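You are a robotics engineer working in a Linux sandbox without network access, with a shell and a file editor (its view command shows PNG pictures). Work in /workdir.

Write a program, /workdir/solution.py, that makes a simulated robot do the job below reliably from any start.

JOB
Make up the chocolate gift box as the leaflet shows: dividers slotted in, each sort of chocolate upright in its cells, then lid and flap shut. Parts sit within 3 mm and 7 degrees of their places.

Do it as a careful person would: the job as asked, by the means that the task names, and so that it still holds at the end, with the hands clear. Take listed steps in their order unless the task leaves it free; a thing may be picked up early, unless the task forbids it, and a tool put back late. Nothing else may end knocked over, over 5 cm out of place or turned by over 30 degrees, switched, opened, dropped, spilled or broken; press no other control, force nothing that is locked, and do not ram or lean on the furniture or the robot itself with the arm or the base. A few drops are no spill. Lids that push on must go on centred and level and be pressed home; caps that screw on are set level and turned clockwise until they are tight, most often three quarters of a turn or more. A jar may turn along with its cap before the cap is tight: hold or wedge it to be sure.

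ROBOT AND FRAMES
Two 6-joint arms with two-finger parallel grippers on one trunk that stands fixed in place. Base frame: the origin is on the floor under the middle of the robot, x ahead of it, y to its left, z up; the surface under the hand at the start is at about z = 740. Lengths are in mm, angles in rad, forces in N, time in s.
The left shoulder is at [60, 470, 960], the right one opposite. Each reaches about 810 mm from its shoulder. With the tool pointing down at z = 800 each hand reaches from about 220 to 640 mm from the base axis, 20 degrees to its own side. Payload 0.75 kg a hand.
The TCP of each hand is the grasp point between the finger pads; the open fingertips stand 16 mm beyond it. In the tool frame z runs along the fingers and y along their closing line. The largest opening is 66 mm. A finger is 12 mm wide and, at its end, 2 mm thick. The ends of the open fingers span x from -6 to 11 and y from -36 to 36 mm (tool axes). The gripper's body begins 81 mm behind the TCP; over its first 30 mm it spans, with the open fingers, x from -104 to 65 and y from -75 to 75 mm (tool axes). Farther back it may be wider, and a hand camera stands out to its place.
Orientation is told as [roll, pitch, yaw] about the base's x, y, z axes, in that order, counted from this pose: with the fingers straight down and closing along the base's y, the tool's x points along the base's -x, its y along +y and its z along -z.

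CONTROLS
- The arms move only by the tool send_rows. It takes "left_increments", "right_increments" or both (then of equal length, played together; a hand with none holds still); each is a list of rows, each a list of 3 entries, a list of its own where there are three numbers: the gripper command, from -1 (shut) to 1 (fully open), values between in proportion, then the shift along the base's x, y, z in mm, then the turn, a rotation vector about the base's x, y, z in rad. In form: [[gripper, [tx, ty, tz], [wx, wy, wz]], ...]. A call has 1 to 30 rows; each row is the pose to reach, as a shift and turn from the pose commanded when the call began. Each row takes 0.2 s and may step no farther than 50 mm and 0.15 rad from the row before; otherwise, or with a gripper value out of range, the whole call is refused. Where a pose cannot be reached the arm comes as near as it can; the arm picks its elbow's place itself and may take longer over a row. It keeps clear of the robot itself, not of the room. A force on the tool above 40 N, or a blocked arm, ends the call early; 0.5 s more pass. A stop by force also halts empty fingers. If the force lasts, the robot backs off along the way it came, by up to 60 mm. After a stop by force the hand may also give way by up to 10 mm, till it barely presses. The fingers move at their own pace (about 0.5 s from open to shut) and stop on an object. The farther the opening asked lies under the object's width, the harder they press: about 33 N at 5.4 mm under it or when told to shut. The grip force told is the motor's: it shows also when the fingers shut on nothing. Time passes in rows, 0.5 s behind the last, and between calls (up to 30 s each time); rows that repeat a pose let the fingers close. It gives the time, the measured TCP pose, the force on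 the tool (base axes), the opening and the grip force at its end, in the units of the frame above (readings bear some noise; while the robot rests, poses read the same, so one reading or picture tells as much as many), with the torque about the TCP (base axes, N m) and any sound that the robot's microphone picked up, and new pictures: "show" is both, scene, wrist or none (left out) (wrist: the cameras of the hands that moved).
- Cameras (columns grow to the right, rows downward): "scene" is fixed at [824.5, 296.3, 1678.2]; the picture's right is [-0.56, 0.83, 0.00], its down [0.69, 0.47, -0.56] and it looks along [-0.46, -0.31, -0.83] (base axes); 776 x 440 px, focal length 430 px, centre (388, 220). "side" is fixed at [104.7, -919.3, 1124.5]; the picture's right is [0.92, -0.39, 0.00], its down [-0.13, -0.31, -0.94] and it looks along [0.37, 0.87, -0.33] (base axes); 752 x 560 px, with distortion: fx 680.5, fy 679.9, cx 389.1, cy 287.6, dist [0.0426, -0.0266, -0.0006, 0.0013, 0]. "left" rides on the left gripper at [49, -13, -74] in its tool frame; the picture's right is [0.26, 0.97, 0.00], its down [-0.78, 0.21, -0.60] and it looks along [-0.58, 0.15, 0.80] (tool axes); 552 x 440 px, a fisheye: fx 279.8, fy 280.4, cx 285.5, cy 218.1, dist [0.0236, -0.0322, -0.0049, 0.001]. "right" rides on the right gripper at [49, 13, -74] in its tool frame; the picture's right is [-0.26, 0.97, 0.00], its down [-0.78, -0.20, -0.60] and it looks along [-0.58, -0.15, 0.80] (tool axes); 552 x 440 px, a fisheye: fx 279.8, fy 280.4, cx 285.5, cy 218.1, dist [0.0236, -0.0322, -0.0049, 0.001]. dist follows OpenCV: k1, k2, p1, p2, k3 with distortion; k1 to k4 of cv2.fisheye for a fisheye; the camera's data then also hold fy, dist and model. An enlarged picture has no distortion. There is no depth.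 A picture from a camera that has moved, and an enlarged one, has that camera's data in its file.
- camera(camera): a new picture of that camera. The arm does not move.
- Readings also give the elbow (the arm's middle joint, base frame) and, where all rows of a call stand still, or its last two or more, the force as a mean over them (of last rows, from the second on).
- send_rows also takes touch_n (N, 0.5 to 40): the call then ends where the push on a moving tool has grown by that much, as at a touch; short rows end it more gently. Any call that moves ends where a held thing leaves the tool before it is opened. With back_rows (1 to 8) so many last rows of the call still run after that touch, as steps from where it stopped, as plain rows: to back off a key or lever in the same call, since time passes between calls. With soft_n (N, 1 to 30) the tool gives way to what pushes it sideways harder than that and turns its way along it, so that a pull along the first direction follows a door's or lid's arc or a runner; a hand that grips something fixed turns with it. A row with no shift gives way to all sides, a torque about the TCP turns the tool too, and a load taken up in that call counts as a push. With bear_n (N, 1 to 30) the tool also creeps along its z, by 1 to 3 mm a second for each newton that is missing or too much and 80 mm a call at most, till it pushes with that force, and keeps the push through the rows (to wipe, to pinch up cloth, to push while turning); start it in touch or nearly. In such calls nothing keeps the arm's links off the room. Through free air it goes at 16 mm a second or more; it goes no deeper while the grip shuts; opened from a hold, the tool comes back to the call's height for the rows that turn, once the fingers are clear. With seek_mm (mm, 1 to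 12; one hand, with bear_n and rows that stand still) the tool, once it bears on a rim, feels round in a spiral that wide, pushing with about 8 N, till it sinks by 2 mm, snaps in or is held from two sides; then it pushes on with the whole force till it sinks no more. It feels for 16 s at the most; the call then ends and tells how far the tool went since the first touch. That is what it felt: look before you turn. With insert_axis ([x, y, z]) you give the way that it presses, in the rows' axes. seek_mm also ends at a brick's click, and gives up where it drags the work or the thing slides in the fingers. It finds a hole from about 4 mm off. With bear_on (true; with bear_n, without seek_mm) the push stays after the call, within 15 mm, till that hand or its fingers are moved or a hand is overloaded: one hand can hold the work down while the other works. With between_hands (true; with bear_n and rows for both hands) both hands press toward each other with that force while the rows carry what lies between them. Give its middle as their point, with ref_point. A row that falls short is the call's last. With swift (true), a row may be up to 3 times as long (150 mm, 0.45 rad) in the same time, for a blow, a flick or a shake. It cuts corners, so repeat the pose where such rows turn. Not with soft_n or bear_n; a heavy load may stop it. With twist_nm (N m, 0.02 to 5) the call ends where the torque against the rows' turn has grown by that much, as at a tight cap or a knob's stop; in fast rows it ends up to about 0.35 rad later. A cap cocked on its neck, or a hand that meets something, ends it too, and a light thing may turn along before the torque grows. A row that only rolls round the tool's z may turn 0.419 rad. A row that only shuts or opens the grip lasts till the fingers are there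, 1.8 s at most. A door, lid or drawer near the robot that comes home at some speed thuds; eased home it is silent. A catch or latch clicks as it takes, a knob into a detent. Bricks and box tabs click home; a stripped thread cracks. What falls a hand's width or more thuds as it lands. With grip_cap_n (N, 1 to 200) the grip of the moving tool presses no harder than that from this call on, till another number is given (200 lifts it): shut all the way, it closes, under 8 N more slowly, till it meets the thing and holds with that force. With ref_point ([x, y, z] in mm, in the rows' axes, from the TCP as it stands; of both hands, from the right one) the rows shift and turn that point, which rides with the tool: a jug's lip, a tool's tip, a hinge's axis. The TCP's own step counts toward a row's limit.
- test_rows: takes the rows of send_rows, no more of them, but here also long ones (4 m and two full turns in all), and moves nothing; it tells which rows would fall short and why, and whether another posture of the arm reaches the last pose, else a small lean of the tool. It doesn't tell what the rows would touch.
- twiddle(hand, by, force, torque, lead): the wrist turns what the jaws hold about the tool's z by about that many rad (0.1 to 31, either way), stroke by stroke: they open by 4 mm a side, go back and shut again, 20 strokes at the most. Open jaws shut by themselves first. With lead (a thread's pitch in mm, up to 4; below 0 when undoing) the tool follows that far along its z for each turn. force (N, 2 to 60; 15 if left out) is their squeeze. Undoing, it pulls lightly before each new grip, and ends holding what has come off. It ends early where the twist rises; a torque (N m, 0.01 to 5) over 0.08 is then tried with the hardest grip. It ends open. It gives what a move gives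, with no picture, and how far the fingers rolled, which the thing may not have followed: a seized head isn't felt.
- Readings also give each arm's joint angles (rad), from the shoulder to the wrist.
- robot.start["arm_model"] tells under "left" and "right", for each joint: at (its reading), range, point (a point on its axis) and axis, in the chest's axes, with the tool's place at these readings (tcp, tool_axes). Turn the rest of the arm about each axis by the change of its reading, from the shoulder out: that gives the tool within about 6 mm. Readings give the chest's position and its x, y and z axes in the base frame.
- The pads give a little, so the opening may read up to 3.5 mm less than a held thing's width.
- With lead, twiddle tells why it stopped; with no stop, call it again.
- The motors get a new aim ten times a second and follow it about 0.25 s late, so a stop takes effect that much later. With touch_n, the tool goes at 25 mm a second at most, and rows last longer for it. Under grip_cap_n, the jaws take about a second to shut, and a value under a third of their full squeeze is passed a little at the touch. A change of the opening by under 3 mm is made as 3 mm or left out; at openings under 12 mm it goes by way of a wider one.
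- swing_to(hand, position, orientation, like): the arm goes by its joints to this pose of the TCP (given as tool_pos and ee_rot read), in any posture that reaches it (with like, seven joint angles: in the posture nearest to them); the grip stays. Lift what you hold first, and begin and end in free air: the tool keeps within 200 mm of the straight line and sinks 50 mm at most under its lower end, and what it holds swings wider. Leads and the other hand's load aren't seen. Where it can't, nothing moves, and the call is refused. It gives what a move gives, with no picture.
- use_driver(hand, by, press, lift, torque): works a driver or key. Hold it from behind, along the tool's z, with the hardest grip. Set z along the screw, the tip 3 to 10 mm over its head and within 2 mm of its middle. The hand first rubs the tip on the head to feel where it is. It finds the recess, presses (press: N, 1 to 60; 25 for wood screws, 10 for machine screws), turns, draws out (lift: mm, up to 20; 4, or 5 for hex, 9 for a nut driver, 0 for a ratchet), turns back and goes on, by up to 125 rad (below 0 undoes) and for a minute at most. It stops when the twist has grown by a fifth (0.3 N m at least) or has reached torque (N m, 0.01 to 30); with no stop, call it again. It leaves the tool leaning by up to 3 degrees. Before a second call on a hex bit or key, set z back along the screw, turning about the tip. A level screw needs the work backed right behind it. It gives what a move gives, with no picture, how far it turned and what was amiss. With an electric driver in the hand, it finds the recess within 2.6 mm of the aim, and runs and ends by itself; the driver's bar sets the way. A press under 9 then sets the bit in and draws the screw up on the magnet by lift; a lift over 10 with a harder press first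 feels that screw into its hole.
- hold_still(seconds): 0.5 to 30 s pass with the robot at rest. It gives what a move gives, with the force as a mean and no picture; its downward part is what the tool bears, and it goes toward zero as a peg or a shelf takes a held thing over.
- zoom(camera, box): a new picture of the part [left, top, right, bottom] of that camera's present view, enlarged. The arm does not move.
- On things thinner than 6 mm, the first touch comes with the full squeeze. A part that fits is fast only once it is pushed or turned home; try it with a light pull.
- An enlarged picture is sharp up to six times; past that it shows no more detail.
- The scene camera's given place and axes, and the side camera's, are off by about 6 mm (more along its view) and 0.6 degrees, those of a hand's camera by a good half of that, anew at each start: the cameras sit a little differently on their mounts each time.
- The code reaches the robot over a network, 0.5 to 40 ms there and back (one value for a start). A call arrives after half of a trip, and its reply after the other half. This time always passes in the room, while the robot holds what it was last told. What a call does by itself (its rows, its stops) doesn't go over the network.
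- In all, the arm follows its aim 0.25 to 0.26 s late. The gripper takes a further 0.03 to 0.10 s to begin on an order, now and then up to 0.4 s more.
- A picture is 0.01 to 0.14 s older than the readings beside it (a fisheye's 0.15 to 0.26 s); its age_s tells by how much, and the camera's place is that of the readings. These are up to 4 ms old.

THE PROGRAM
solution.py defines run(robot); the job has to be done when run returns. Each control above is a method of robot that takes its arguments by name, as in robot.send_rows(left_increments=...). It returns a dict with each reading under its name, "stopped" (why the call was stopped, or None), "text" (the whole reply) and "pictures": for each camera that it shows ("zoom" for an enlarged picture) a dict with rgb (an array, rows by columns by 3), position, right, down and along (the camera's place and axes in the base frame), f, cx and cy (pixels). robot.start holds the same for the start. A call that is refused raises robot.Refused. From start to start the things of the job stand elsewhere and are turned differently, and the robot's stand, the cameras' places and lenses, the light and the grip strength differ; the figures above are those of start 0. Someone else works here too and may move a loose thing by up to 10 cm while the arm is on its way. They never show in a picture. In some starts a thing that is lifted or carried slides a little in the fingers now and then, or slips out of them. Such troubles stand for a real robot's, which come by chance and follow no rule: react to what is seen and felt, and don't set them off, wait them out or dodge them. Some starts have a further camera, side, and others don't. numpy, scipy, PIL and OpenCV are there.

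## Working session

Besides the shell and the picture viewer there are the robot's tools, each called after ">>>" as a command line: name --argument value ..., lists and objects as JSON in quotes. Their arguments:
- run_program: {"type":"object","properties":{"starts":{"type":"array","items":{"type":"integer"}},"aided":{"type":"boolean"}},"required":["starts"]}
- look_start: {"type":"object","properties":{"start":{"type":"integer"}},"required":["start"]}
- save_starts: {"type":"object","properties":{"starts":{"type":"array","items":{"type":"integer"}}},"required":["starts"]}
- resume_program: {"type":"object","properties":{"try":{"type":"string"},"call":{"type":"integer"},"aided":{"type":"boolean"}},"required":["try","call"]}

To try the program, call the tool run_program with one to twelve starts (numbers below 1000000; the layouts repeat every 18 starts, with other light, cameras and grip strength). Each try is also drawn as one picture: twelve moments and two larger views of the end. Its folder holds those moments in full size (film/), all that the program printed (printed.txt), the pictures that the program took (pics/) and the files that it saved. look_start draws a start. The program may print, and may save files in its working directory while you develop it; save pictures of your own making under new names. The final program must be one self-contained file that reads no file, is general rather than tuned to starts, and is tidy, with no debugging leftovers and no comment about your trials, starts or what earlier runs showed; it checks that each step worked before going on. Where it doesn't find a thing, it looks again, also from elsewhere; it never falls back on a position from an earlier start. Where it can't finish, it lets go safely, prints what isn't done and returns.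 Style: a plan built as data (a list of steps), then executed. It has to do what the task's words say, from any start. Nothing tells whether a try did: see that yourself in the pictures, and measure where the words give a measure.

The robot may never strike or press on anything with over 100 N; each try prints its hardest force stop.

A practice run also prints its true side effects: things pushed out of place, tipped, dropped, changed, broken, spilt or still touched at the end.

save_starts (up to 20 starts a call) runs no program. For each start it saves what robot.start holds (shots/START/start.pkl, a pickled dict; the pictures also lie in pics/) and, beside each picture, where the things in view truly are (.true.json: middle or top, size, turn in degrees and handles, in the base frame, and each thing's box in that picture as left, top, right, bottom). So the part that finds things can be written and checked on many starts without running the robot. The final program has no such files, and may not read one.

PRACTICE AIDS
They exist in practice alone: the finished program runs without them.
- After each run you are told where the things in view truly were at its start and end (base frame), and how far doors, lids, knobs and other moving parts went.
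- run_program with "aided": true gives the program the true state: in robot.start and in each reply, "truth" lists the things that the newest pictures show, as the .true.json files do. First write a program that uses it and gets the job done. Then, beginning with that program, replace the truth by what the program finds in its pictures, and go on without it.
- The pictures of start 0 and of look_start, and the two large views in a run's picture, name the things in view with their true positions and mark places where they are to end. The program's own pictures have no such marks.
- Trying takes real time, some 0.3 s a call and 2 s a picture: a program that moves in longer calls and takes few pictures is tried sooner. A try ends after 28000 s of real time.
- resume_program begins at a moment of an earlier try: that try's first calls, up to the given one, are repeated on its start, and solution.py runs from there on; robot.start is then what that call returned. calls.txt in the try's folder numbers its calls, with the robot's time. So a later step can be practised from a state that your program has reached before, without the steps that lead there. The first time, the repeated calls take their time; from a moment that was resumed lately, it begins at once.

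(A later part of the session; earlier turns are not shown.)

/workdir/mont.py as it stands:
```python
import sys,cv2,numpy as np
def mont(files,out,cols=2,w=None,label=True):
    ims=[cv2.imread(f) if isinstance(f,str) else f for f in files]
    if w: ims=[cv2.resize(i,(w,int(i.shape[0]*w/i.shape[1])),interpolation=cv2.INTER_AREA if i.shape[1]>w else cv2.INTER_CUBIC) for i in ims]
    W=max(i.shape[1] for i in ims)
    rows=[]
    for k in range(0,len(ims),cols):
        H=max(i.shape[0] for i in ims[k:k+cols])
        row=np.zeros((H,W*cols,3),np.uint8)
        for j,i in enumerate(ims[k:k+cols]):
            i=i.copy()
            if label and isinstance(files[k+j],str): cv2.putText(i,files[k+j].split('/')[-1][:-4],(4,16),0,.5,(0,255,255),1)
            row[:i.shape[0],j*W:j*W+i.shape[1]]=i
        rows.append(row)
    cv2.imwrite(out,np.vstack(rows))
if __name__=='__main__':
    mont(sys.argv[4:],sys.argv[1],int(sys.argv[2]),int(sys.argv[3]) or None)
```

>>> run_program --starts '[317,318,319,320,321,322,323,324,325,326,327,328]'

```text
start 317: the program ran to its end; ended at 1771 s after 811 calls; force stops 0; side effects: none; picture: runs/052_start317/film.png
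truly, at the start (base frame, mm): chocolate gift box middle [411.0, 86.0, 757.0], turned 77.0 degrees; long divider middle [542.0, 342.0, 766.0], turned -96.0 degrees; long divider middle [500.0, 347.0, 766.0], turned -96.0 degrees; short divider middle [459.0, 351.0, 766.0], turned -96.0 degrees; short divider middle [417.0, 356.0, 766.0], turned -96.0 degrees; short divider middle [375.0, 360.0, 766.0], turned -96.0 degrees; foiled chocolate middle [450.0, -189.0, 768.0], turned -90.0 degrees; star chocolate middle [534.0, -235.0, 767.0], turned -178.0 degrees; nut chocolate middle [315.0, -276.0, 753.0], turned -88.0 degrees; star chocolate middle [618.0, -84.0, 752.0], turned 46.0 degrees; nut chocolate middle [495.0, -138.0, 767.0], turned 126.0 degrees; foiled chocolate middle [559.0, -308.0, 768.0], turned 162.0 degrees; foiled chocolate middle [582.0, -252.0, 753.0], turned -74.0 degrees; nut chocolate middle [305.0, -329.0, 753.0], turned 91.0 degrees; star chocolate middle [379.0, -306.0, 767.0], turned -10.0 degrees; nut chocolate middle [347.0, -182.0, 767.0], turned -21.0 degrees
truly, at the end (base frame, mm): chocolate gift box middle [340.0, 89.0, 757.0], turned -33.0 degrees; long divider middle [329.0, 72.0, 755.0], turned -33.0 degrees; long divider middle [350.0, 106.0, 755.0], turned -33.0 degrees; short divider middle [305.0, 111.0, 755.0], turned -122.0 degrees; short divider middle [340.0, 89.0, 755.0], turned 57.0 degrees; short divider middle [374.0, 67.0, 755.0], turned 57.0 degrees; foiled chocolate middle [309.0, 158.0, 757.0], turned -117.0 degrees; star chocolate middle [344.0, 136.0, 756.0], turned -60.0 degrees; nut chocolate middle [299.0, 65.0, 756.0], turned -12.0 degrees; star chocolate middle [335.0, 44.0, 756.0], turned -114.0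 degrees; nut chocolate middle [287.0, 123.0, 756.0], turned 170.0 degrees; foiled chocolate middle [356.0, 79.0, 757.0], turned 162.0 degrees; foiled chocolate middle [322.0, 100.0, 757.0], turned 60.0 degrees; nut chocolate middle [392.0, 56.0, 756.0], turned 115.0 degrees; star chocolate middle [414.0, 91.0, 756.0], turned 33.0 degrees; nut chocolate middle [379.0, 114.0, 756.0], turned 98.0 degrees
slot in divider 1 (long): the long divider isn't where it was
slot in divider 5 (short): the short divider isn't where it was
The box is made up and shut.

start 318: the program ran to its end; ended at 1375 s after 671 calls; force stops 0; side effects: none; picture: runs/052_start318/film.png
truly, at the start (base frame, mm): chocolate gift box middle [407.0, 43.0, 757.0], turned 33.0 degrees; long divider middle [542.0, 330.0, 766.0], turned -99.0 degrees; long divider middle [501.0, 337.0, 766.0], turned -99.0 degrees; short divider middle [460.0, 343.0, 766.0], turned -99.0 degrees; short divider middle [418.0, 350.0, 766.0], turned -99.0 degrees; short divider middle [377.0, 357.0, 766.0], turned -99.0 degrees; foiled chocolate middle [301.0, -182.0, 754.0], turned 90.0 degrees; star chocolate middle [506.0, -319.0, 767.0], turned 27.0 degrees; nut chocolate middle [377.0, -308.0, 767.0], turned -60.0 degrees; star chocolate middle [476.0, -452.0, 753.0], turned 11.0 degrees; nut chocolate middle [404.0, -104.0, 753.0], turned 179.0 degrees; foiled chocolate middle [452.0, -295.0, 768.0], turned -123.0 degrees; foiled chocolate middle [559.0, -332.0, 768.0], turned -92.0 degrees; nut chocolate middle [321.0, -374.0, 752.0], turned -16.0 degrees; star chocolate middle [293.0, -325.0, 753.0], turned -95.0 degrees; nut chocolate middle [596.0, -200.0, 753.0], turned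 95.0 degrees
truly, at the end (base frame, mm): chocolate gift box middle [357.0, 44.0, 757.0], turned -27.0 degrees; long divider middle [348.0, 25.0, 755.0], turned -27.0 degrees; long divider middle [366.0, 61.0, 755.0], turned -27.0 degrees; short divider middle [321.0, 62.0, 755.0], turned -117.0 degrees; short divider middle [357.0, 44.0, 755.0], turned -117.0 degrees; short divider middle [393.0, 25.0, 755.0], turned -118.0 degrees; foiled chocolate middle [393.0, -20.0, 757.0], turned 169.0 degrees; star chocolate middle [431.0, 52.0, 756.0], turned -1.0 degrees; nut chocolate middle [395.0, 70.0, 756.0], turned -149.0 degrees; star chocolate middle [356.0, -2.0, 756.0], turned 148.0 degrees; nut chocolate middle [412.0, 15.0, 756.0], turned 100.0 degrees; foiled chocolate middle [340.0, 54.0, 757.0], turned -121.0 degrees; foiled chocolate middle [375.0, 34.0, 757.0], turned 0.0 degrees; nut chocolate middle [303.0, 72.0, 756.0], turned -88.0 degrees; star chocolate middle [285.0, 35.0, 756.0], turned 119.0 degrees; nut chocolate middle [321.0, 17.0, 756.0], turned 81.0 degrees
The box is made up and shut.

start 319: the program ran to its end; ended at 1380 s after 664 calls; force stops 0; side effects: none; picture: runs/052_start319/film.png
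truly, at the start (base frame, mm): chocolate gift box middle [368.0, 20.0, 757.0], turned -40.0 degrees; long divider middle [494.0, 324.0, 766.0], turned -84.0 degrees; long divider middle [452.0, 320.0, 766.0], turned -84.0 degrees; short divider middle [410.0, 315.0, 766.0], turned -84.0 degrees; short divider middle [368.0, 311.0, 766.0], turned -84.0 degrees; short divider middle [327.0, 307.0, 766.0], turned -84.0 degrees; foiled chocolate middle [400.0, -239.0, 768.0], turned -90.0 degrees; star chocolate middle [272.0, -287.0, 752.0], turned -108.0 degrees; nut chocolate middle [350.0, -396.0, 767.0], turned -146.0 degrees; star chocolate middle [299.0, -198.0, 767.0], turned -169.0 degrees; nut chocolate middle [464.0, -177.0, 767.0], turned -90.0 degrees; foiled chocolate middle [538.0, -363.0, 753.0], turned -89.0 degrees; foiled chocolate middle [453.0, -377.0, 768.0], turned -163.0 degrees; nut chocolate middle [382.0, -295.0, 767.0], turned -98.0 degrees; star chocolate middle [262.0, -364.0, 753.0], turned -99.0 degrees; nut chocolate middle [538.0, -232.0, 753.0], turned -90.0 degrees
truly, at the end (base frame, mm): chocolate gift box middle [348.0, 25.0, 757.0], turned -28.0 degrees; long divider middle [338.0, 7.0, 755.0], turned -28.0 degrees; long divider middle [357.0, 42.0, 755.0], turned -28.0 degrees; short divider middle [312.0, 43.0, 755.0], turned -118.0 degrees; short divider middle [348.0, 24.0, 755.0], turned 62.0 degrees; short divider middle [383.0, 5.0, 755.0], turned 62.0 degrees; foiled chocolate middle [329.0, 35.0, 757.0], turned 1.0 degrees; star chocolate middle [274.0, 16.0, 756.0], turned -92.0 degrees; nut chocolate middle [403.0, -3.0, 756.0], turned -145.0 degrees; star chocolate middle [348.0, 71.0, 756.0], turned -168.0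 degrees; nut chocolate middle [386.0, 51.0, 756.0], turned -179.0 degrees; foiled chocolate middle [383.0, -41.0, 757.0], turned 78.0 degrees; foiled chocolate middle [365.0, 14.0, 757.0], turned -163.0 degrees; nut chocolate middle [294.0, 53.0, 756.0], turned -112.0 degrees; star chocolate middle [346.0, -21.0, 756.0], turned 76.0 degrees; nut chocolate middle [310.0, -2.0, 756.0], turned -29.0 degrees
pack chocolate 10: the right arm stopped: stopped in row 11 (right hand): the held thing left the tool; the commanded pose is now the measured one
The box is made up and shut.

start 320: the program ran to its end; ended at 1227 s after 610 calls; force stops 0; side effects: none; picture: runs/052_start320/film.png
truly, at the start (base frame, mm): chocolate gift box middle [423.0, 37.0, 757.0], turned -113.0 degrees; long divider middle [540.0, 304.0, 766.0], turned -94.0 degrees; long divider middle [499.0, 307.0, 766.0], turned -94.0 degrees; short divider middle [457.0, 309.0, 766.0], turned -94.0 degrees; short divider middle [415.0, 312.0, 766.0], turned -94.0 degrees; short divider middle [373.0, 315.0, 766.0], turned -94.0 degrees; foiled chocolate middle [412.0, -253.0, 768.0], turned -12.0 degrees; star chocolate middle [400.0, -345.0, 767.0], turned 149.0 degrees; nut chocolate middle [293.0, -301.0, 752.0], turned 165.0 degrees; star chocolate middle [391.0, -149.0, 767.0], turned -146.0 degrees; nut chocolate middle [518.0, -165.0, 767.0], turned -38.0 degrees; foiled chocolate middle [443.0, -398.0, 768.0], turned 88.0 degrees; foiled chocolate middle [590.0, -358.0, 753.0], turned 75.0 degrees; nut chocolate middle [460.0, -297.0, 767.0], turned -107.0 degrees; star chocolate middle [292.0, -402.0, 753.0], turned 96.0 degrees; nut chocolate middle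 [341.0, -115.0, 753.0], turned 4.0 degrees
truly, at the end (base frame, mm): chocolate gift box middle [350.0, 27.0, 757.0], turned -30.0 degrees; long divider middle [340.0, 10.0, 755.0], turned -30.0 degrees; long divider middle [360.0, 45.0, 755.0], turned -30.0 degrees; short divider middle [315.0, 48.0, 755.0], turned -120.0 degrees; short divider middle [350.0, 27.0, 755.0], turned -120.0 degrees; short divider middle [385.0, 7.0, 755.0], turned 60.0 degrees; foiled chocolate middle [333.0, 37.0, 757.0], turned 78.0 degrees; star chocolate middle [277.0, 23.0, 756.0], turned -32.0 degrees; nut chocolate middle [298.0, 59.0, 756.0], turned 74.0 degrees; star chocolate middle [353.0, 74.0, 756.0], turned 19.0 degrees; nut chocolate middle [388.0, 53.0, 756.0], turned -128.0 degrees; foiled chocolate middle [367.0, 17.0, 757.0], turned -122.0 degrees; foiled chocolate middle [382.0, -39.0, 757.0], turned 164.0 degrees; nut chocolate middle [403.0, -3.0, 756.0], turned -17.0 degrees; star chocolate middle [347.0, -18.0, 756.0], turned -12.0 degrees; nut chocolate middle [311.0, 2.0, 756.0], turned 53.0 degrees
The box is made up and shut.

start 321: the program ran to its end; ended at 1550 s after 742 calls; force stops 0; side effects: none; picture: runs/052_start321/film.png
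truly, at the start (base frame, mm): chocolate gift box middle [398.0, 46.0, 757.0], turned -166.0 degrees; long divider middle [485.0, 337.0, 766.0], turned -91.0 degrees; long divider middle [443.0, 337.0, 766.0], turned -91.0 degrees; short divider middle [401.0, 338.0, 766.0], turned -91.0 degrees; short divider middle [359.0, 338.0, 766.0], turned -91.0 degrees; short divider middle [317.0, 339.0, 766.0], turned -91.0 degrees; foiled chocolate middle [380.0, -390.0, 753.0], turned -178.0 degrees; star chocolate middle [458.0, -232.0, 767.0], turned 12.0 degrees; nut chocolate middle [407.0, -309.0, 767.0], turned -127.0 degrees; star chocolate middle [336.0, -127.0, 767.0], turned -90.0 degrees; nut chocolate middle [388.0, -182.0, 767.0], turned 57.0 degrees; foiled chocolate middle [272.0, -361.0, 753.0], turned 172.0 degrees; foiled chocolate middle [507.0, -320.0, 768.0], turned -20.0 degrees; nut chocolate middle [540.0, -249.0, 752.0], turned -1.0 degrees; star chocolate middle [325.0, -221.0, 767.0], turned 53.0 degrees; nut chocolate middle [427.0, -32.0, 752.0], turned -87.0 degrees
truly, at the end (base frame, mm): chocolate gift box middle [341.0, 66.0, 757.0], turned -42.0 degrees; long divider middle [328.0, 51.0, 755.0], turned -42.0 degrees; long divider middle [354.0, 81.0, 755.0], turned -42.0 degrees; short divider middle [311.0, 92.0, 755.0], turned 48.0 degrees; short divider middle [341.0, 66.0, 755.0], turned 48.0 degrees; short divider middle [371.0, 39.0, 755.0], turned -132.0 degrees; foiled chocolate middle [356.0, 51.0, 757.0], turned 175.0 degrees; star chocolate middle [268.0, 76.0, 756.0], turned 78.0 degrees; nut chocolate middle [387.0, 25.0, 756.0], turned 148.0 degrees; star chocolate middle [352.0, 110.0, 756.0], turned -25.0 degrees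; nut chocolate middle [384.0, 82.0, 756.0], turned 152.0 degrees; foiled chocolate middle [325.0, 80.0, 757.0], turned 12.0 degrees; foiled chocolate middle [322.0, 137.0, 757.0], turned 89.0 degrees; nut chocolate middle [295.0, 106.0, 756.0], turned 63.0 degrees; star chocolate middle [414.0, 56.0, 756.0], turned -2.0 degrees; nut chocolate middle [299.0, 49.0, 756.0], turned 101.0 degrees
the left fingertips don't stand out in the picture
draw the box near: the box isn't where it was
The box is made up and shut.

start 322: the program ran to its end; ended at 1716 s after 823 calls; force stops 0; side effects: none; picture: runs/052_start322/film.png
truly, at the start (base frame, mm): chocolate gift box middle [394.0, 142.0, 757.0], turned 110.0 degrees; long divider middle [537.0, 427.0, 766.0], turned -81.0 degrees; long divider middle [496.0, 420.0, 766.0], turned -81.0 degrees; short divider middle [454.0, 414.0, 766.0], turned -81.0 degrees; short divider middle [413.0, 407.0, 766.0], turned -81.0 degrees; short divider middle [371.0, 401.0, 766.0], turned -81.0 degrees; foiled chocolate middle [470.0, -132.0, 768.0], turned -94.0 degrees; star chocolate middle [604.0, -187.0, 753.0], turned -85.0 degrees; nut chocolate middle [526.0, -260.0, 767.0], turned 20.0 degrees; star chocolate middle [344.0, -69.0, 767.0], turned -137.0 degrees; nut chocolate middle [390.0, 10.0, 753.0], turned 2.0 degrees; foiled chocolate middle [464.0, -214.0, 768.0], turned -143.0 degrees; foiled chocolate middle [576.0, -261.0, 753.0], turned -5.0 degrees; nut chocolate middle [383.0, -302.0, 767.0], turned -73.0 degrees; star chocolate middle [311.0, -344.0, 753.0], turned -34.0 degrees; nut chocolate middle [563.0, -20.0, 753.0], turned 3.0 degrees
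truly, at the end (base frame, mm): chocolate gift box middle [332.0, 123.0, 757.0], turned -56.0 degrees; long divider middle [315.0, 111.0, 755.0], turned -56.0 degrees; long divider middle [348.0, 134.0, 755.0], turned -56.0 degrees; short divider middle [309.0, 156.0, 755.0], turned -146.0 degrees; short divider middle [332.0, 123.0, 755.0], turned -146.0 degrees; short divider middle [354.0, 89.0, 755.0], turned 34.0 degrees; foiled chocolate middle [331.0, 196.0, 757.0], turned 105.0 degrees; star chocolate middle [263.0, 151.0, 756.0], turned 166.0 degrees; nut chocolate middle [298.0, 174.0, 756.0], turned 98.0 degrees; star chocolate middle [354.0, 164.0, 756.0], turned 16.0 degrees; nut chocolate middle [287.0, 116.0, 756.0], turned 19.0 degrees; foiled chocolate middle [319.0, 140.0, 757.0], turned -139.0 degrees; foiled chocolate middle [343.0, 106.0, 757.0], turned 72.0 degrees; nut chocolate middle [377.0, 128.0, 756.0], turned -71.0 degrees; star chocolate middle [309.0, 84.0, 756.0], turned -21.0 degrees; nut chocolate middle [366.0, 71.0, 756.0], turned -170.0 degrees
pack chocolate 6: the nut chocolate isn't where it was
The box is made up and shut.

start 323: the program ran to its end; ended at 1354 s after 675 calls; force stops 0; side effects: none; picture: runs/052_start323/film.png
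truly, at the start (base frame, mm): chocolate gift box middle [384.0, 78.0, 757.0], turned -71.0 degrees; long divider middle [490.0, 353.0, 766.0], turned -100.0 degrees; long divider middle [449.0, 361.0, 766.0], turned -100.0 degrees; short divider middle [408.0, 368.0, 766.0], turned -100.0 degrees; short divider middle [366.0, 376.0, 766.0], turned -100.0 degrees; short divider middle [325.0, 384.0, 766.0], turned -100.0 degrees; foiled chocolate middle [236.0, -133.0, 753.0], turned 135.0 degrees; star chocolate middle [272.0, -248.0, 752.0], turned 118.0 degrees; nut chocolate middle [490.0, -328.0, 767.0], turned 161.0 degrees; star chocolate middle [427.0, -44.0, 753.0], turned 16.0 degrees; nut chocolate middle [505.0, -100.0, 767.0], turned -132.0 degrees; foiled chocolate middle [528.0, -190.0, 753.0], turned 8.0 degrees; foiled chocolate middle [453.0, -270.0, 768.0], turned 88.0 degrees; nut chocolate middle [584.0, -269.0, 752.0], turned -10.0 degrees; star chocolate middle [360.0, -254.0, 767.0], turned 119.0 degrees; nut chocolate middle [417.0, -178.0, 767.0], turned -8.0 degrees
truly, at the end (base frame, mm): chocolate gift box middle [337.0, 54.0, 757.0], turned -30.0 degrees; long divider middle [327.0, 37.0, 755.0], turned -30.0 degrees; long divider middle [347.0, 72.0, 755.0], turned -30.0 degrees; short divider middle [302.0, 74.0, 755.0], turned -120.0 degrees; short divider middle [337.0, 54.0, 755.0], turned -120.0 degrees; short divider middle [372.0, 34.0, 755.0], turned -120.0 degrees; foiled chocolate middle [370.0, -13.0, 757.0], turned -69.0 degrees; star chocolate middle [411.0, 58.0, 756.0], turned -47.0 degrees; nut chocolate middle [390.0, 23.0, 756.0], turned 162.0 degrees; star chocolate middle [334.0, 8.0, 756.0], turned 75.0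 degrees; nut chocolate middle [375.0, 79.0, 756.0], turned -86.0 degrees; foiled chocolate middle [319.0, 64.0, 757.0], turned 113.0 degrees; foiled chocolate middle [356.0, 44.0, 757.0], turned 88.0 degrees; nut chocolate middle [299.0, 29.0, 756.0], turned -105.0 degrees; star chocolate middle [264.0, 48.0, 756.0], turned 104.0 degrees; nut chocolate middle [284.0, 85.0, 756.0], turned -8.0 degrees
The box is made up and shut.

start 324: the program ran to its end; ended at 1586 s after 771 calls; force stops 0; side effects: none; picture: runs/052_start324/film.png
truly, at the start (base frame, mm): chocolate gift box middle [475.0, 35.0, 757.0], turned -80.0 degrees; long divider middle [532.0, 324.0, 766.0], turned -93.0 degrees; long divider middle [490.0, 326.0, 766.0], turned -93.0 degrees; short divider middle [448.0, 328.0, 766.0], turned -93.0 degrees; short divider middle [406.0, 330.0, 766.0], turned -93.0 degrees; short divider middle [365.0, 332.0, 766.0], turned -93.0 degrees; foiled chocolate middle [636.0, -386.0, 753.0], turned -88.0 degrees; star chocolate middle [476.0, -288.0, 767.0], turned 47.0 degrees; nut chocolate middle [491.0, -343.0, 767.0], turned 0.0 degrees; star chocolate middle [287.0, -111.0, 752.0], turned 23.0 degrees; nut chocolate middle [426.0, -252.0, 767.0], turned -105.0 degrees; foiled chocolate middle [310.0, -347.0, 753.0], turned 58.0 degrees; foiled chocolate middle [297.0, -467.0, 753.0], turned 146.0 degrees; nut chocolate middle [575.0, -321.0, 752.0], turned 78.0 degrees; star chocolate middle [382.0, -315.0, 767.0], turned 129.0 degrees; nut chocolate middle [278.0, -242.0, 752.0], turned -123.0 degrees
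truly, at the end (base frame, mm): chocolate gift box middle [353.0, 20.0, 757.0], turned -29.0 degrees; long divider middle [343.0, 2.0, 755.0], turned -29.0 degrees; long divider middle [363.0, 38.0, 755.0], turned -29.0 degrees; short divider middle [318.0, 39.0, 755.0], turned -119.0 degrees; short divider middle [354.0, 20.0, 755.0], turned -119.0 degrees; short divider middle [389.0, 0.0, 755.0], turned -119.0 degrees; foiled chocolate middle [388.0, -45.0, 757.0], turned 39.0 degrees; star chocolate middle [279.0, 15.0, 756.0], turned -43.0 degrees; nut chocolate middle [300.0, 49.0, 756.0], turned 91.0 degrees; star chocolate middle [351.0, -26.0, 756.0], turned 33.0 degrees; nut chocolate middle [391.0, 46.0, 756.0], turned -29.0 degrees; foiled chocolate middle [319.0, 86.0, 757.0], turned -1.0 degrees; foiled chocolate middle [371.0, 11.0, 757.0], turned -99.0 degrees; nut chocolate middle [316.0, -6.0, 756.0], turned 140.0 degrees; star chocolate middle [427.0, 27.0, 756.0], turned 161.0 degrees; nut chocolate middle [407.0, -10.0, 756.0], turned 80.0 degrees
pack chocolate 3: the star chocolate isn't where it was
The box is made up and shut.

start 325: the program ran to its end; ended at 1453 s after 675 calls; force stops 0; side effects: none; picture: runs/052_start325/film.png
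truly, at the start (base frame, mm): chocolate gift box middle [395.0, 68.0, 757.0], turned 39.0 degrees; long divider middle [489.0, 336.0, 766.0], turned -87.0 degrees; long divider middle [447.0, 334.0, 766.0], turned -87.0 degrees; short divider middle [405.0, 331.0, 766.0], turned -87.0 degrees; short divider middle [363.0, 329.0, 766.0], turned -87.0 degrees; short divider middle [321.0, 326.0, 766.0], turned -87.0 degrees; foiled chocolate middle [469.0, -172.0, 768.0], turned -134.0 degrees; star chocolate middle [291.0, -282.0, 767.0], turned -54.0 degrees; nut chocolate middle [250.0, -331.0, 752.0], turned -154.0 degrees; star chocolate middle [324.0, -105.0, 767.0], turned -47.0 degrees; nut chocolate middle [436.0, -376.0, 753.0], turned 179.0 degrees; foiled chocolate middle [388.0, -277.0, 768.0], turned -32.0 degrees; foiled chocolate middle [294.0, -334.0, 768.0], turned -4.0 degrees; nut chocolate middle [443.0, -249.0, 767.0], turned -56.0 degrees; star chocolate middle [509.0, -328.0, 767.0], turned 39.0 degrees; nut chocolate middle [266.0, -160.0, 753.0], turned 89.0 degrees
truly, at the end (base frame, mm): chocolate gift box middle [325.0, 67.0, 757.0], turned -28.0 degrees; long divider middle [315.0, 49.0, 755.0], turned -28.0 degrees; long divider middle [334.0, 85.0, 755.0], turned -28.0 degrees; short divider middle [289.0, 86.0, 755.0], turned -119.0 degrees; short divider middle [325.0, 67.0, 755.0], turned 62.0 degrees; short divider middle [360.0, 48.0, 755.0], turned 62.0 degrees; foiled chocolate middle [307.0, 78.0, 757.0], turned -118.0 degrees; star chocolate middle [399.0, 74.0, 756.0], turned 38.0 degrees; nut chocolate middle [271.0, 97.0, 756.0], turned 160.0 degrees; star chocolate middle [327.0, 113.0, 756.0], turned 43.0 degrees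; nut chocolate middle [379.0, 38.0, 756.0], turned -119.0 degrees; foiled chocolate middle [344.0, 57.0, 757.0], turned -17.0 degrees; foiled chocolate middle [360.0, 2.0, 757.0], turned 72.0 degrees; nut chocolate middle [362.0, 93.0, 756.0], turned -131.0 degrees; star chocolate middle [251.0, 61.0, 756.0], turned -49.0 degrees; nut chocolate middle [286.0, 41.0, 756.0], turned 131.0 degrees
pack chocolate 10: the right arm stopped: stopped in row 7 (right hand): the held thing left the tool; the commanded pose is now the measured one
The box is made up and shut.

start 326: the program ran to its end; ended at 1515 s after 704 calls; force stops 0; side effects: none; picture: runs/052_start326/film.png
truly, at the start (base frame, mm): chocolate gift box middle [465.0, 182.0, 757.0], turned -119.0 degrees; long divider middle [530.0, 445.0, 766.0], turned -96.0 degrees; long divider middle [488.0, 449.0, 766.0], turned -96.0 degrees; short divider middle [447.0, 453.0, 766.0], turned -96.0 degrees; short divider middle [405.0, 458.0, 766.0], turned -96.0 degrees; short divider middle [363.0, 462.0, 766.0], turned -96.0 degrees; foiled chocolate middle [489.0, -71.0, 768.0], turned 70.0 degrees; star chocolate middle [300.0, -144.0, 753.0], turned -91.0 degrees; nut chocolate middle [456.0, -149.0, 767.0], turned 44.0 degrees; star chocolate middle [361.0, -31.0, 767.0], turned -15.0 degrees; nut chocolate middle [514.0, -27.0, 767.0], turned -90.0 degrees; foiled chocolate middle [324.0, -217.0, 753.0], turned 24.0 degrees; foiled chocolate middle [406.0, -118.0, 768.0], turned 59.0 degrees; nut chocolate middle [468.0, -206.0, 767.0], turned 131.0 degrees; star chocolate middle [584.0, -181.0, 752.0], turned 72.0 degrees; nut chocolate middle [413.0, 87.0, 752.0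], turned -65.0 degrees
truly, at the end (base frame, mm): chocolate gift box middle [337.0, 159.0, 757.0], turned -30.0 degrees; long divider middle [327.0, 141.0, 755.0], turned 151.0 degrees; long divider middle [347.0, 177.0, 755.0], turned 151.0 degrees; short divider middle [302.0, 179.0, 755.0], turned 60.0 degrees; short divider middle [337.0, 159.0, 755.0], turned 60.0 degrees; short divider middle [373.0, 139.0, 755.0], turned 61.0 degrees; foiled chocolate middle [320.0, 170.0, 757.0], turned -140.0 degrees; star chocolate middle [264.0, 154.0, 756.0], turned 25.0 degrees; nut chocolate middle [284.0, 189.0, 756.0], turned 30.0 degrees; star chocolate middle [340.0, 206.0, 756.0], turned 75.0 degrees; nut chocolate middle [377.0, 185.0, 756.0], turned -15.0 degrees; foiled chocolate middle [371.0, 94.0, 757.0], turned 69.0 degrees; foiled chocolate middle [356.0, 149.0, 757.0], turned 133.0 degrees; nut chocolate middle [390.0, 129.0, 756.0], turned 102.0 degrees; star chocolate middle [410.0, 164.0, 756.0], turned 146.0 degrees; nut chocolate middle [299.0, 135.0, 756.0], turned -5.0 degrees
The box is made up and shut.

start 327: the program ran to its end; ended at 2460 s after 1141 calls; force stops 0; side effects: none; picture: runs/052_start327/film.png
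truly, at the start (base frame, mm): chocolate gift box middle [481.0, 5.0, 757.0], turned 111.0 degrees; long divider middle [594.0, 266.0, 766.0], turned -92.0 degrees; long divider middle [552.0, 268.0, 766.0], turned -92.0 degrees; short divider middle [510.0, 269.0, 766.0], turned -92.0 degrees; short divider middle [468.0, 271.0, 766.0], turned -92.0 degrees; short divider middle [426.0, 272.0, 766.0], turned -92.0 degrees; foiled chocolate middle [397.0, -148.0, 768.0], turned -178.0 degrees; star chocolate middle [499.0, -271.0, 767.0], turned 63.0 degrees; nut chocolate middle [360.0, -411.0, 752.0], turned 116.0 degrees; star chocolate middle [446.0, -157.0, 767.0], turned -104.0 degrees; nut chocolate middle [440.0, -241.0, 767.0], turned -76.0 degrees; foiled chocolate middle [558.0, -252.0, 768.0], turned -48.0 degrees; foiled chocolate middle [367.0, -311.0, 753.0], turned 113.0 degrees; nut chocolate middle [479.0, -350.0, 767.0], turned 162.0 degrees; star chocolate middle [650.0, -240.0, 753.0], turned 105.0 degrees; nut chocolate middle [618.0, -432.0, 753.0], turned -163.0 degrees
truly, at the end (base frame, mm): chocolate gift box middle [342.0, -214.0, 767.0], turned -77.0 degrees; long divider middle [322.0, -218.0, 762.0], turned -77.0 degrees; long divider middle [361.0, -209.0, 767.0], turned -77.0 degrees; short divider middle [333.0, -174.0, 763.0], turned 13.0 degrees; short divider middle [350.0, -253.0, 766.0], turned 13.0 degrees; short divider middle [342.0, -225.0, 783.0], turned 16.0 degrees; foiled chocolate middle [363.0, -144.0, 769.0], turned 142.0 degrees; star chocolate middle [389.0, -259.0, 771.0], turned -32.0 degrees; nut chocolate middle [349.0, -268.0, 766.0], turned 22.0 degrees; star chocolate middle [371.0, -188.0, 769.0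], turned -145.0 degrees; nut chocolate middle [383.0, -225.0, 770.0], turned 159.0 degrees; foiled chocolate middle [309.0, -277.0, 763.0], turned -122.0 degrees; foiled chocolate middle [341.0, -235.0, 767.0], turned 129.0 degrees; nut chocolate middle [322.0, -150.0, 763.0], turned -86.0 degrees; star chocolate middle [302.0, -246.0, 761.0], turned 94.0 degrees; nut chocolate middle [295.0, -214.0, 760.0], turned -140.0 degrees
inspect the box: the left arm stopped: stopped in row 4 (left hand): the held thing left the tool; the commanded pose is now the measured one
inspect the box: the box isn't where it was
inspect the box: the box isn't where it was
inspect the box: the nut chocolate isn't where it was
inspect the box: the right arm stopped: stopped in row 5 (right hand): the held thing left the tool; the commanded pose is now the measured one
inspect the box: the right arm stopped: stopped in row 4 (right hand): the held thing left the tool; the commanded pose is now the measured one
Not done: inspect the box, shut the lid, shut the flap

start 328: the program ran to its end; ended at 1175 s after 545 calls; force stops 0; side effects: none; picture: runs/052_start328/film.png
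truly, at the start (base frame, mm): chocolate gift box middle [446.0, 55.0, 757.0], turned -23.0 degrees; long divider middle [578.0, 360.0, 766.0], turned -106.0 degrees; long divider middle [538.0, 371.0, 766.0], turned -106.0 degrees; short divider middle [497.0, 382.0, 766.0], turned -106.0 degrees; short divider middle [457.0, 393.0, 766.0], turned -106.0 degrees; short divider middle [416.0, 405.0, 766.0], turned -106.0 degrees; foiled chocolate middle [403.0, -204.0, 768.0], turned -19.0 degrees; star chocolate middle [362.0, -267.0, 752.0], turned 88.0 degrees; nut chocolate middle [349.0, -356.0, 752.0], turned -25.0 degrees; star chocolate middle [477.0, -86.0, 767.0], turned -133.0 degrees; nut chocolate middle [618.0, -92.0, 767.0], turned -173.0 degrees; foiled chocolate middle [614.0, -243.0, 768.0], turned -171.0 degrees; foiled chocolate middle [474.0, -302.0, 768.0], turned -90.0 degrees; nut chocolate middle [543.0, -291.0, 767.0], turned -3.0 degrees; star chocolate middle [423.0, -310.0, 767.0], turned 119.0 degrees; nut chocolate middle [532.0, -109.0, 767.0], turned 79.0 degrees
truly, at the end (base frame, mm): chocolate gift box middle [340.0, 35.0, 757.0], turned -29.0 degrees; long divider middle [331.0, 18.0, 755.0], turned 151.0 degrees; long divider middle [350.0, 53.0, 755.0], turned 151.0 degrees; short divider middle [305.0, 55.0, 755.0], turned 61.0 degrees; short divider middle [341.0, 35.0, 755.0], turned 61.0 degrees; short divider middle [376.0, 16.0, 755.0], turned 61.0 degrees; foiled chocolate middle [306.0, 101.0, 757.0], turned -18.0 degrees; star chocolate middle [415.0, 42.0, 756.0], turned -2.0 degrees; nut chocolate middle [302.0, 9.0, 756.0], turned 156.0 degrees; star chocolate middle [342.0, 81.0, 756.0], turned 4.0 degrees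; nut chocolate middle [287.0, 65.0, 756.0], turned -99.0 degrees; foiled chocolate middle [359.0, 26.0, 757.0], turned -170.0 degrees; foiled chocolate middle [322.0, 45.0, 757.0], turned 0.0 degrees; nut chocolate middle [394.0, 5.0, 756.0], turned -93.0 degrees; star chocolate middle [339.0, -11.0, 756.0], turned 90.0 degrees; nut chocolate middle [377.0, 61.0, 756.0], turned 95.0 degrees
The box is made up and shut.
```

```bash
cd /workdir && cmp solution.py solution_052.py && cat meas.py | head -60 && cat ends.py | head -40
```

```text
# python3 meas.py <<< "name boxx boxy yaw | 5 dividers x y | 10 chocs x y" ; sorts in the truth list's order
import sys,numpy as np
PAT=[["f","s","n","s"],["n","f","f","n"],["s","n","s","f"]];ORDER="fsnsnffnsn"
D=np.array([[0,-20.5],[0,20.5],[-41,0],[0,0],[41,0]])
for line in sys.stdin:
    if not line.strip(): continue
    name,*v=line.replace('|',' ').split();v=np.array(v,float);b=v[:3];d=v[3:13].reshape(5,2);c=v[13:].reshape(-1,2)
    mid=np.vstack([d,b[:2]]).mean(0);a=np.radians(b[2]);R=np.array([[np.cos(a),-np.sin(a)],[np.sin(a),np.cos(a)]])
    p=(c-mid)@R;col=np.round(p[:,0]/41+1.5).astype(int);row=np.round(1-p[:,1]/41).astype(int)
    o=p-np.c_[(col-1.5)*41,(1-row)*41];dd=((d-mid)@R)[:,None]-D
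    print(name,'sorts ok',all(PAT[r][k]==s for r,k,s in zip(row,col,ORDER)),'dividers',np.hypot(*dd.T).min(0).max().round(1),'chocs',np.sort(np.hypot(*o.T))[::-1][:4].round(1),'mean',o.mean(0).round(1))
# last zoom picture(s) of each run
import sys,glob,os
from mont import mont
fs=[]
for r in sys.argv[1:]:
    z=sorted(glob.glob(f'runs/{r}/pics/*_zoom.png'),key=lambda f:int(os.path.basename(f).split('_')[0]));fs.append(z[-1])
os.system(f'python3 mont.py v/a.png {min(len(fs),3 if len(fs)<=6 else 4)} {420 if len(fs)<=6 else 330} '+' '.join(fs))
```

```bash
cd /workdir && ls runs/052_start327 && cat runs/052_start327/printed.txt | head -40 && wc -l runs/052_start327/calls.txt
```

```text
calls.txt
film
film.png
pics
printed.txt
solution.py
inspect the box: the left arm stopped: stopped in row 4 (left hand): the held thing left the tool; the commanded pose is now the measured one
inspect the box: the box isn't where it was
inspect the box: the box isn't where it was
inspect the box: the nut chocolate isn't where it was
inspect the box: the right arm stopped: stopped in row 5 (right hand): the held thing left the tool; the commanded pose is now the measured one
inspect the box: the right arm stopped: stopped in row 4 (right hand): the held thing left the tool; the commanded pose is now the measured one
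Not done: inspect the box, shut the lid, shut the flap
1141 runs/052_start327/calls.txt
```

```bash
cd /workdir && python3 meas.py <<'E'
317 340 89 -33|329 72 350 106 305 111 340 89 374 67|309 158 344 136 299 65 335 44 287 123 356 79 322 100 392 56 414 91 379 114
318 357 44 -27|348 25 366 61 321 62 357 44 393 25|393 -20 431 52 395 70 356 -2 412 15 340 54 375 34 303 72 285 35 321 17
319 348 25 -28|338 7 357 42 312 43 348 24 383 5|329 35 274 16 403 -3 348 71 386 51 383 -41 365 14 294 53 346 -21 310 -2
320 350 27 -30|340 10 360 45 315 48 350 27 385 7|333 37 277 23 298 59 353 74 388 53 367 17 382 -39 403 -3 347 -18 311 2
321 341 66 -42|328 51 354 81 311 92 341 66 371 39|356 51 268 76 387 25 352 110 384 82 325 80 322 137 295 106 414 56 299 49
322 332 123 -56|315 111 348 134 309 156 332 123 354 89|331 196 263 151 298 174 354 164 287 116 319 140 343 106 377 128 309 84 366 71
323 337 54 -30|327 37 347 72 302 74 337 54 372 34|370 -13 411 58 390 23 334 8 375 79 319 64 356 44 299 29 264 48 284 85
324 353 20 -29|343 2 363 38 318 39 354 20 389 0|388 -45 279 15 300 49 351 -26 391 46 319 86 371 11 316 -6 427 27 407 -10
325 325 67 -28|315 49 334 85 289 86 325 67 360 48|307 78 399 74 271 97 327 113 379 38 344 57 360 2 362 93 251 61 286 41
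326 337 159 -30|327 141 347 177 302 179 337 159 373 139|320 170 264 154 284 189 340 206 377 185 371 94 356 149 390 129 410 164 299 135
328 340 35 -29|331 18 350 53 305 55 341 35 376 16|306 101 415 42 302 9 342 81 287 65 359 26 322 45 394 5 339 -11 377 61
E
python3 ends.py 052_start317 052_start318 052_start319 052_start320 052_start321 052_start322 052_start323 052_start324 052_start325 052_start326 052_start327 052_start328
```

```text
317 sorts ok True dividers 0.9 chocs [1.8 1.8 1.7 1.4] mean [-0.8  0.4]
318 sorts ok True dividers 0.8 chocs [1.7 1.4 1.3 1.1] mean [0.4 0.4]
319 sorts ok True dividers 0.9 chocs [1.9 1.2 1.2 1. ] mean [-0.1  0.2]
320 sorts ok True dividers 0.5 chocs [1.6 1.  0.9 0.9] mean [-0.1  0.2]
321 sorts ok True dividers 1.4 chocs [1.2 1.1 1.  0.9] mean [-0.  -0.3]
322 sorts ok True dividers 0.7 chocs [1.4 1.3 1.2 1.1] mean [-0.2  0. ]
323 sorts ok True dividers 0.8 chocs [1.6 1.2 1.  0.9] mean [ 0.4 -0.3]
324 sorts ok True dividers 0.9 chocs [1.4 1.1 1.1 1.1] mean [-0.2  0.4]
325 sorts ok True dividers 0.9 chocs [1.4 1.4 1.3 1.3] mean [0.1 0.4]
326 sorts ok True dividers 0.6 chocs [1.7 1.7 1.3 1.2] mean [0.1 0.7]
328 sorts ok True dividers 0.7 chocs [1.3 1.  0.8 0.8] mean [-0.1 -0.2]
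```

View /workdir/runs/052_start327/film.png

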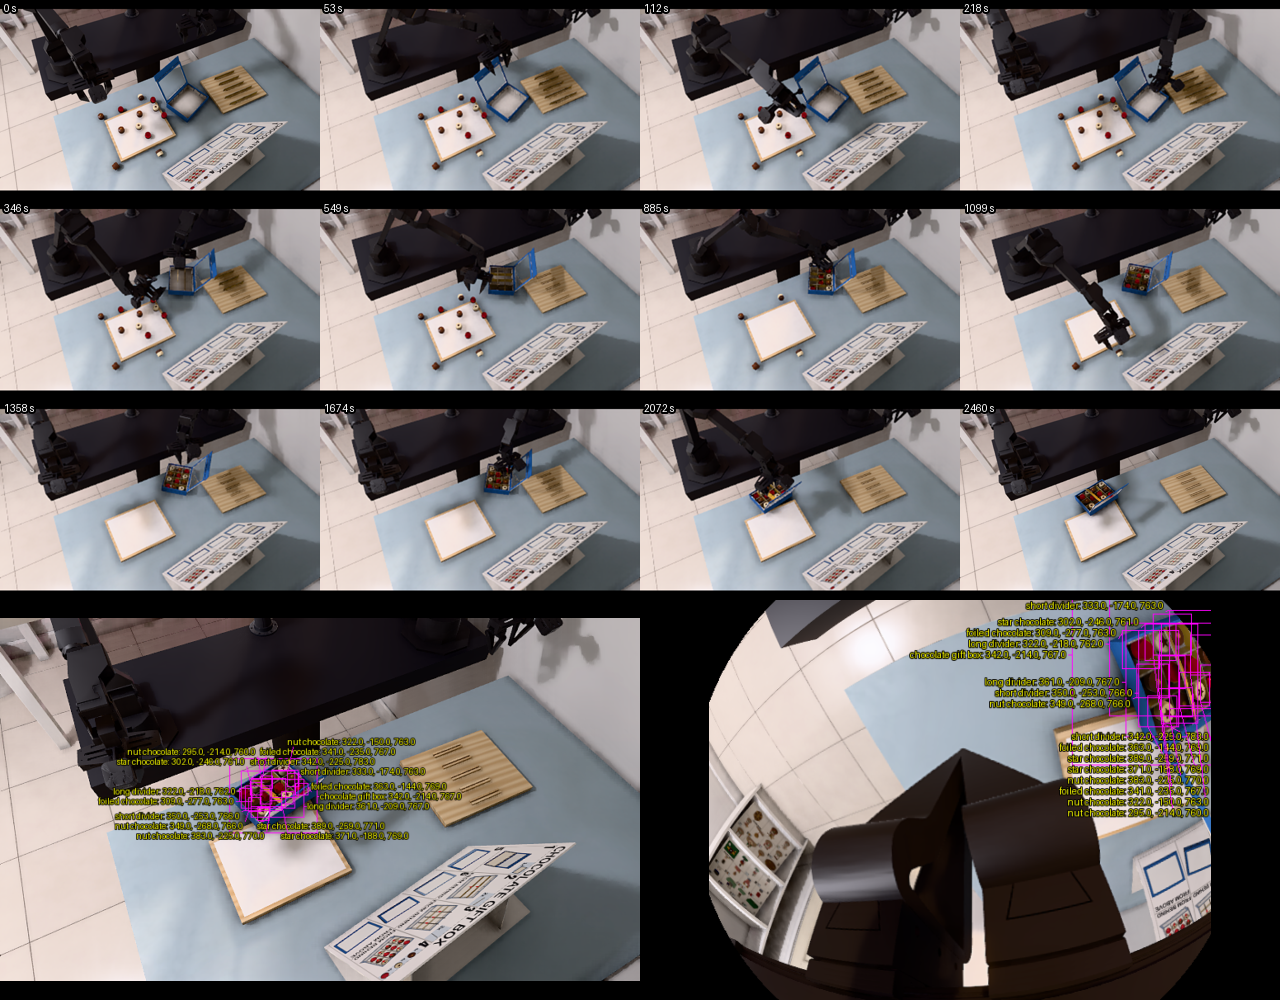

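View /workdir/v/a.png

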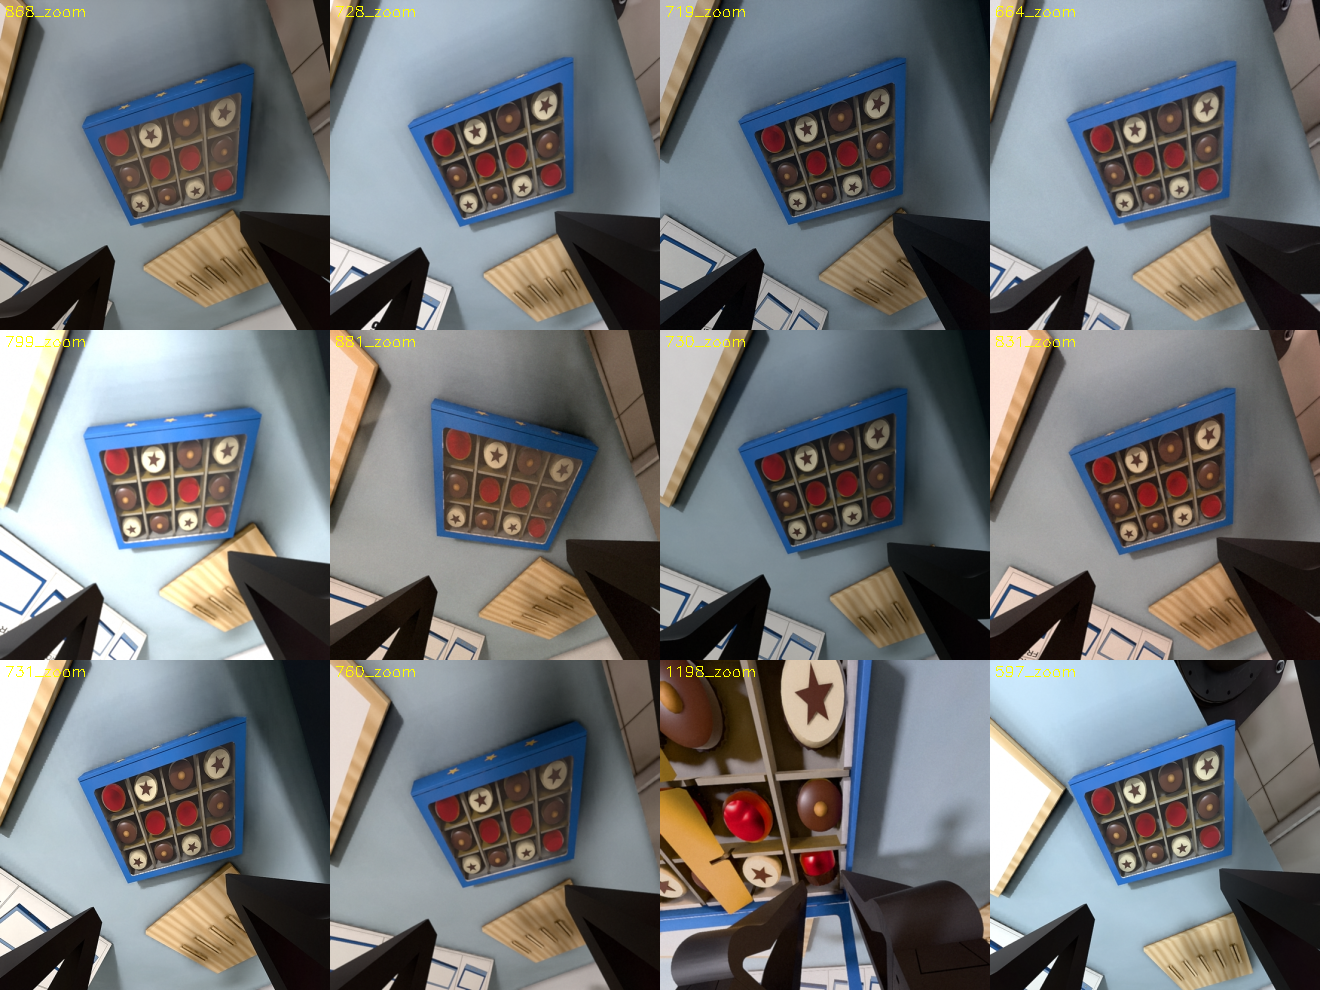

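```bash
cd /workdir && cat rs.py; grep -n -i "left the tool\|stopped" runs/052_start327/calls.txt | cut -c1-250 | head -20; sed -n 640,660p runs/052_start327/calls.txt | cut -c1-220; ls runs/052_start327/pics | grep png | wc -l
```

```text
# python3 rs.py RUN cols width n... : montage of an unaided run's zoom pictures
import sys
from mont import mont
mont([f'runs/{sys.argv[1]}/pics/{int(n):03d}_zoom.png' for n in sys.argv[4:]],'v/a.png',int(sys.argv[2]),int(sys.argv[3]))
640 1273.8 s zoom
641 1281.8 s send_rows
642 1281.8 s zoom
643 1287.4 s send_rows
644 1288.7 s send_rows
645 1288.7 s zoom
646 1291.0 s send_rows
647 1292.3 s send_rows
648 1293.6 s send_rows
649 1295.0 s send_rows
650 1296.3 s send_rows
651 1297.6 s send_rows
652 1298.9 s send_rows
653 1300.3 s send_rows
654 1302.6 s send_rows
655 1303.9 s send_rows
656 1305.2 s send_rows
657 1307.0 s send_rows
658 1308.9 s send_rows
659 1310.8 s send_rows
660 1310.9 s zoom
276
```

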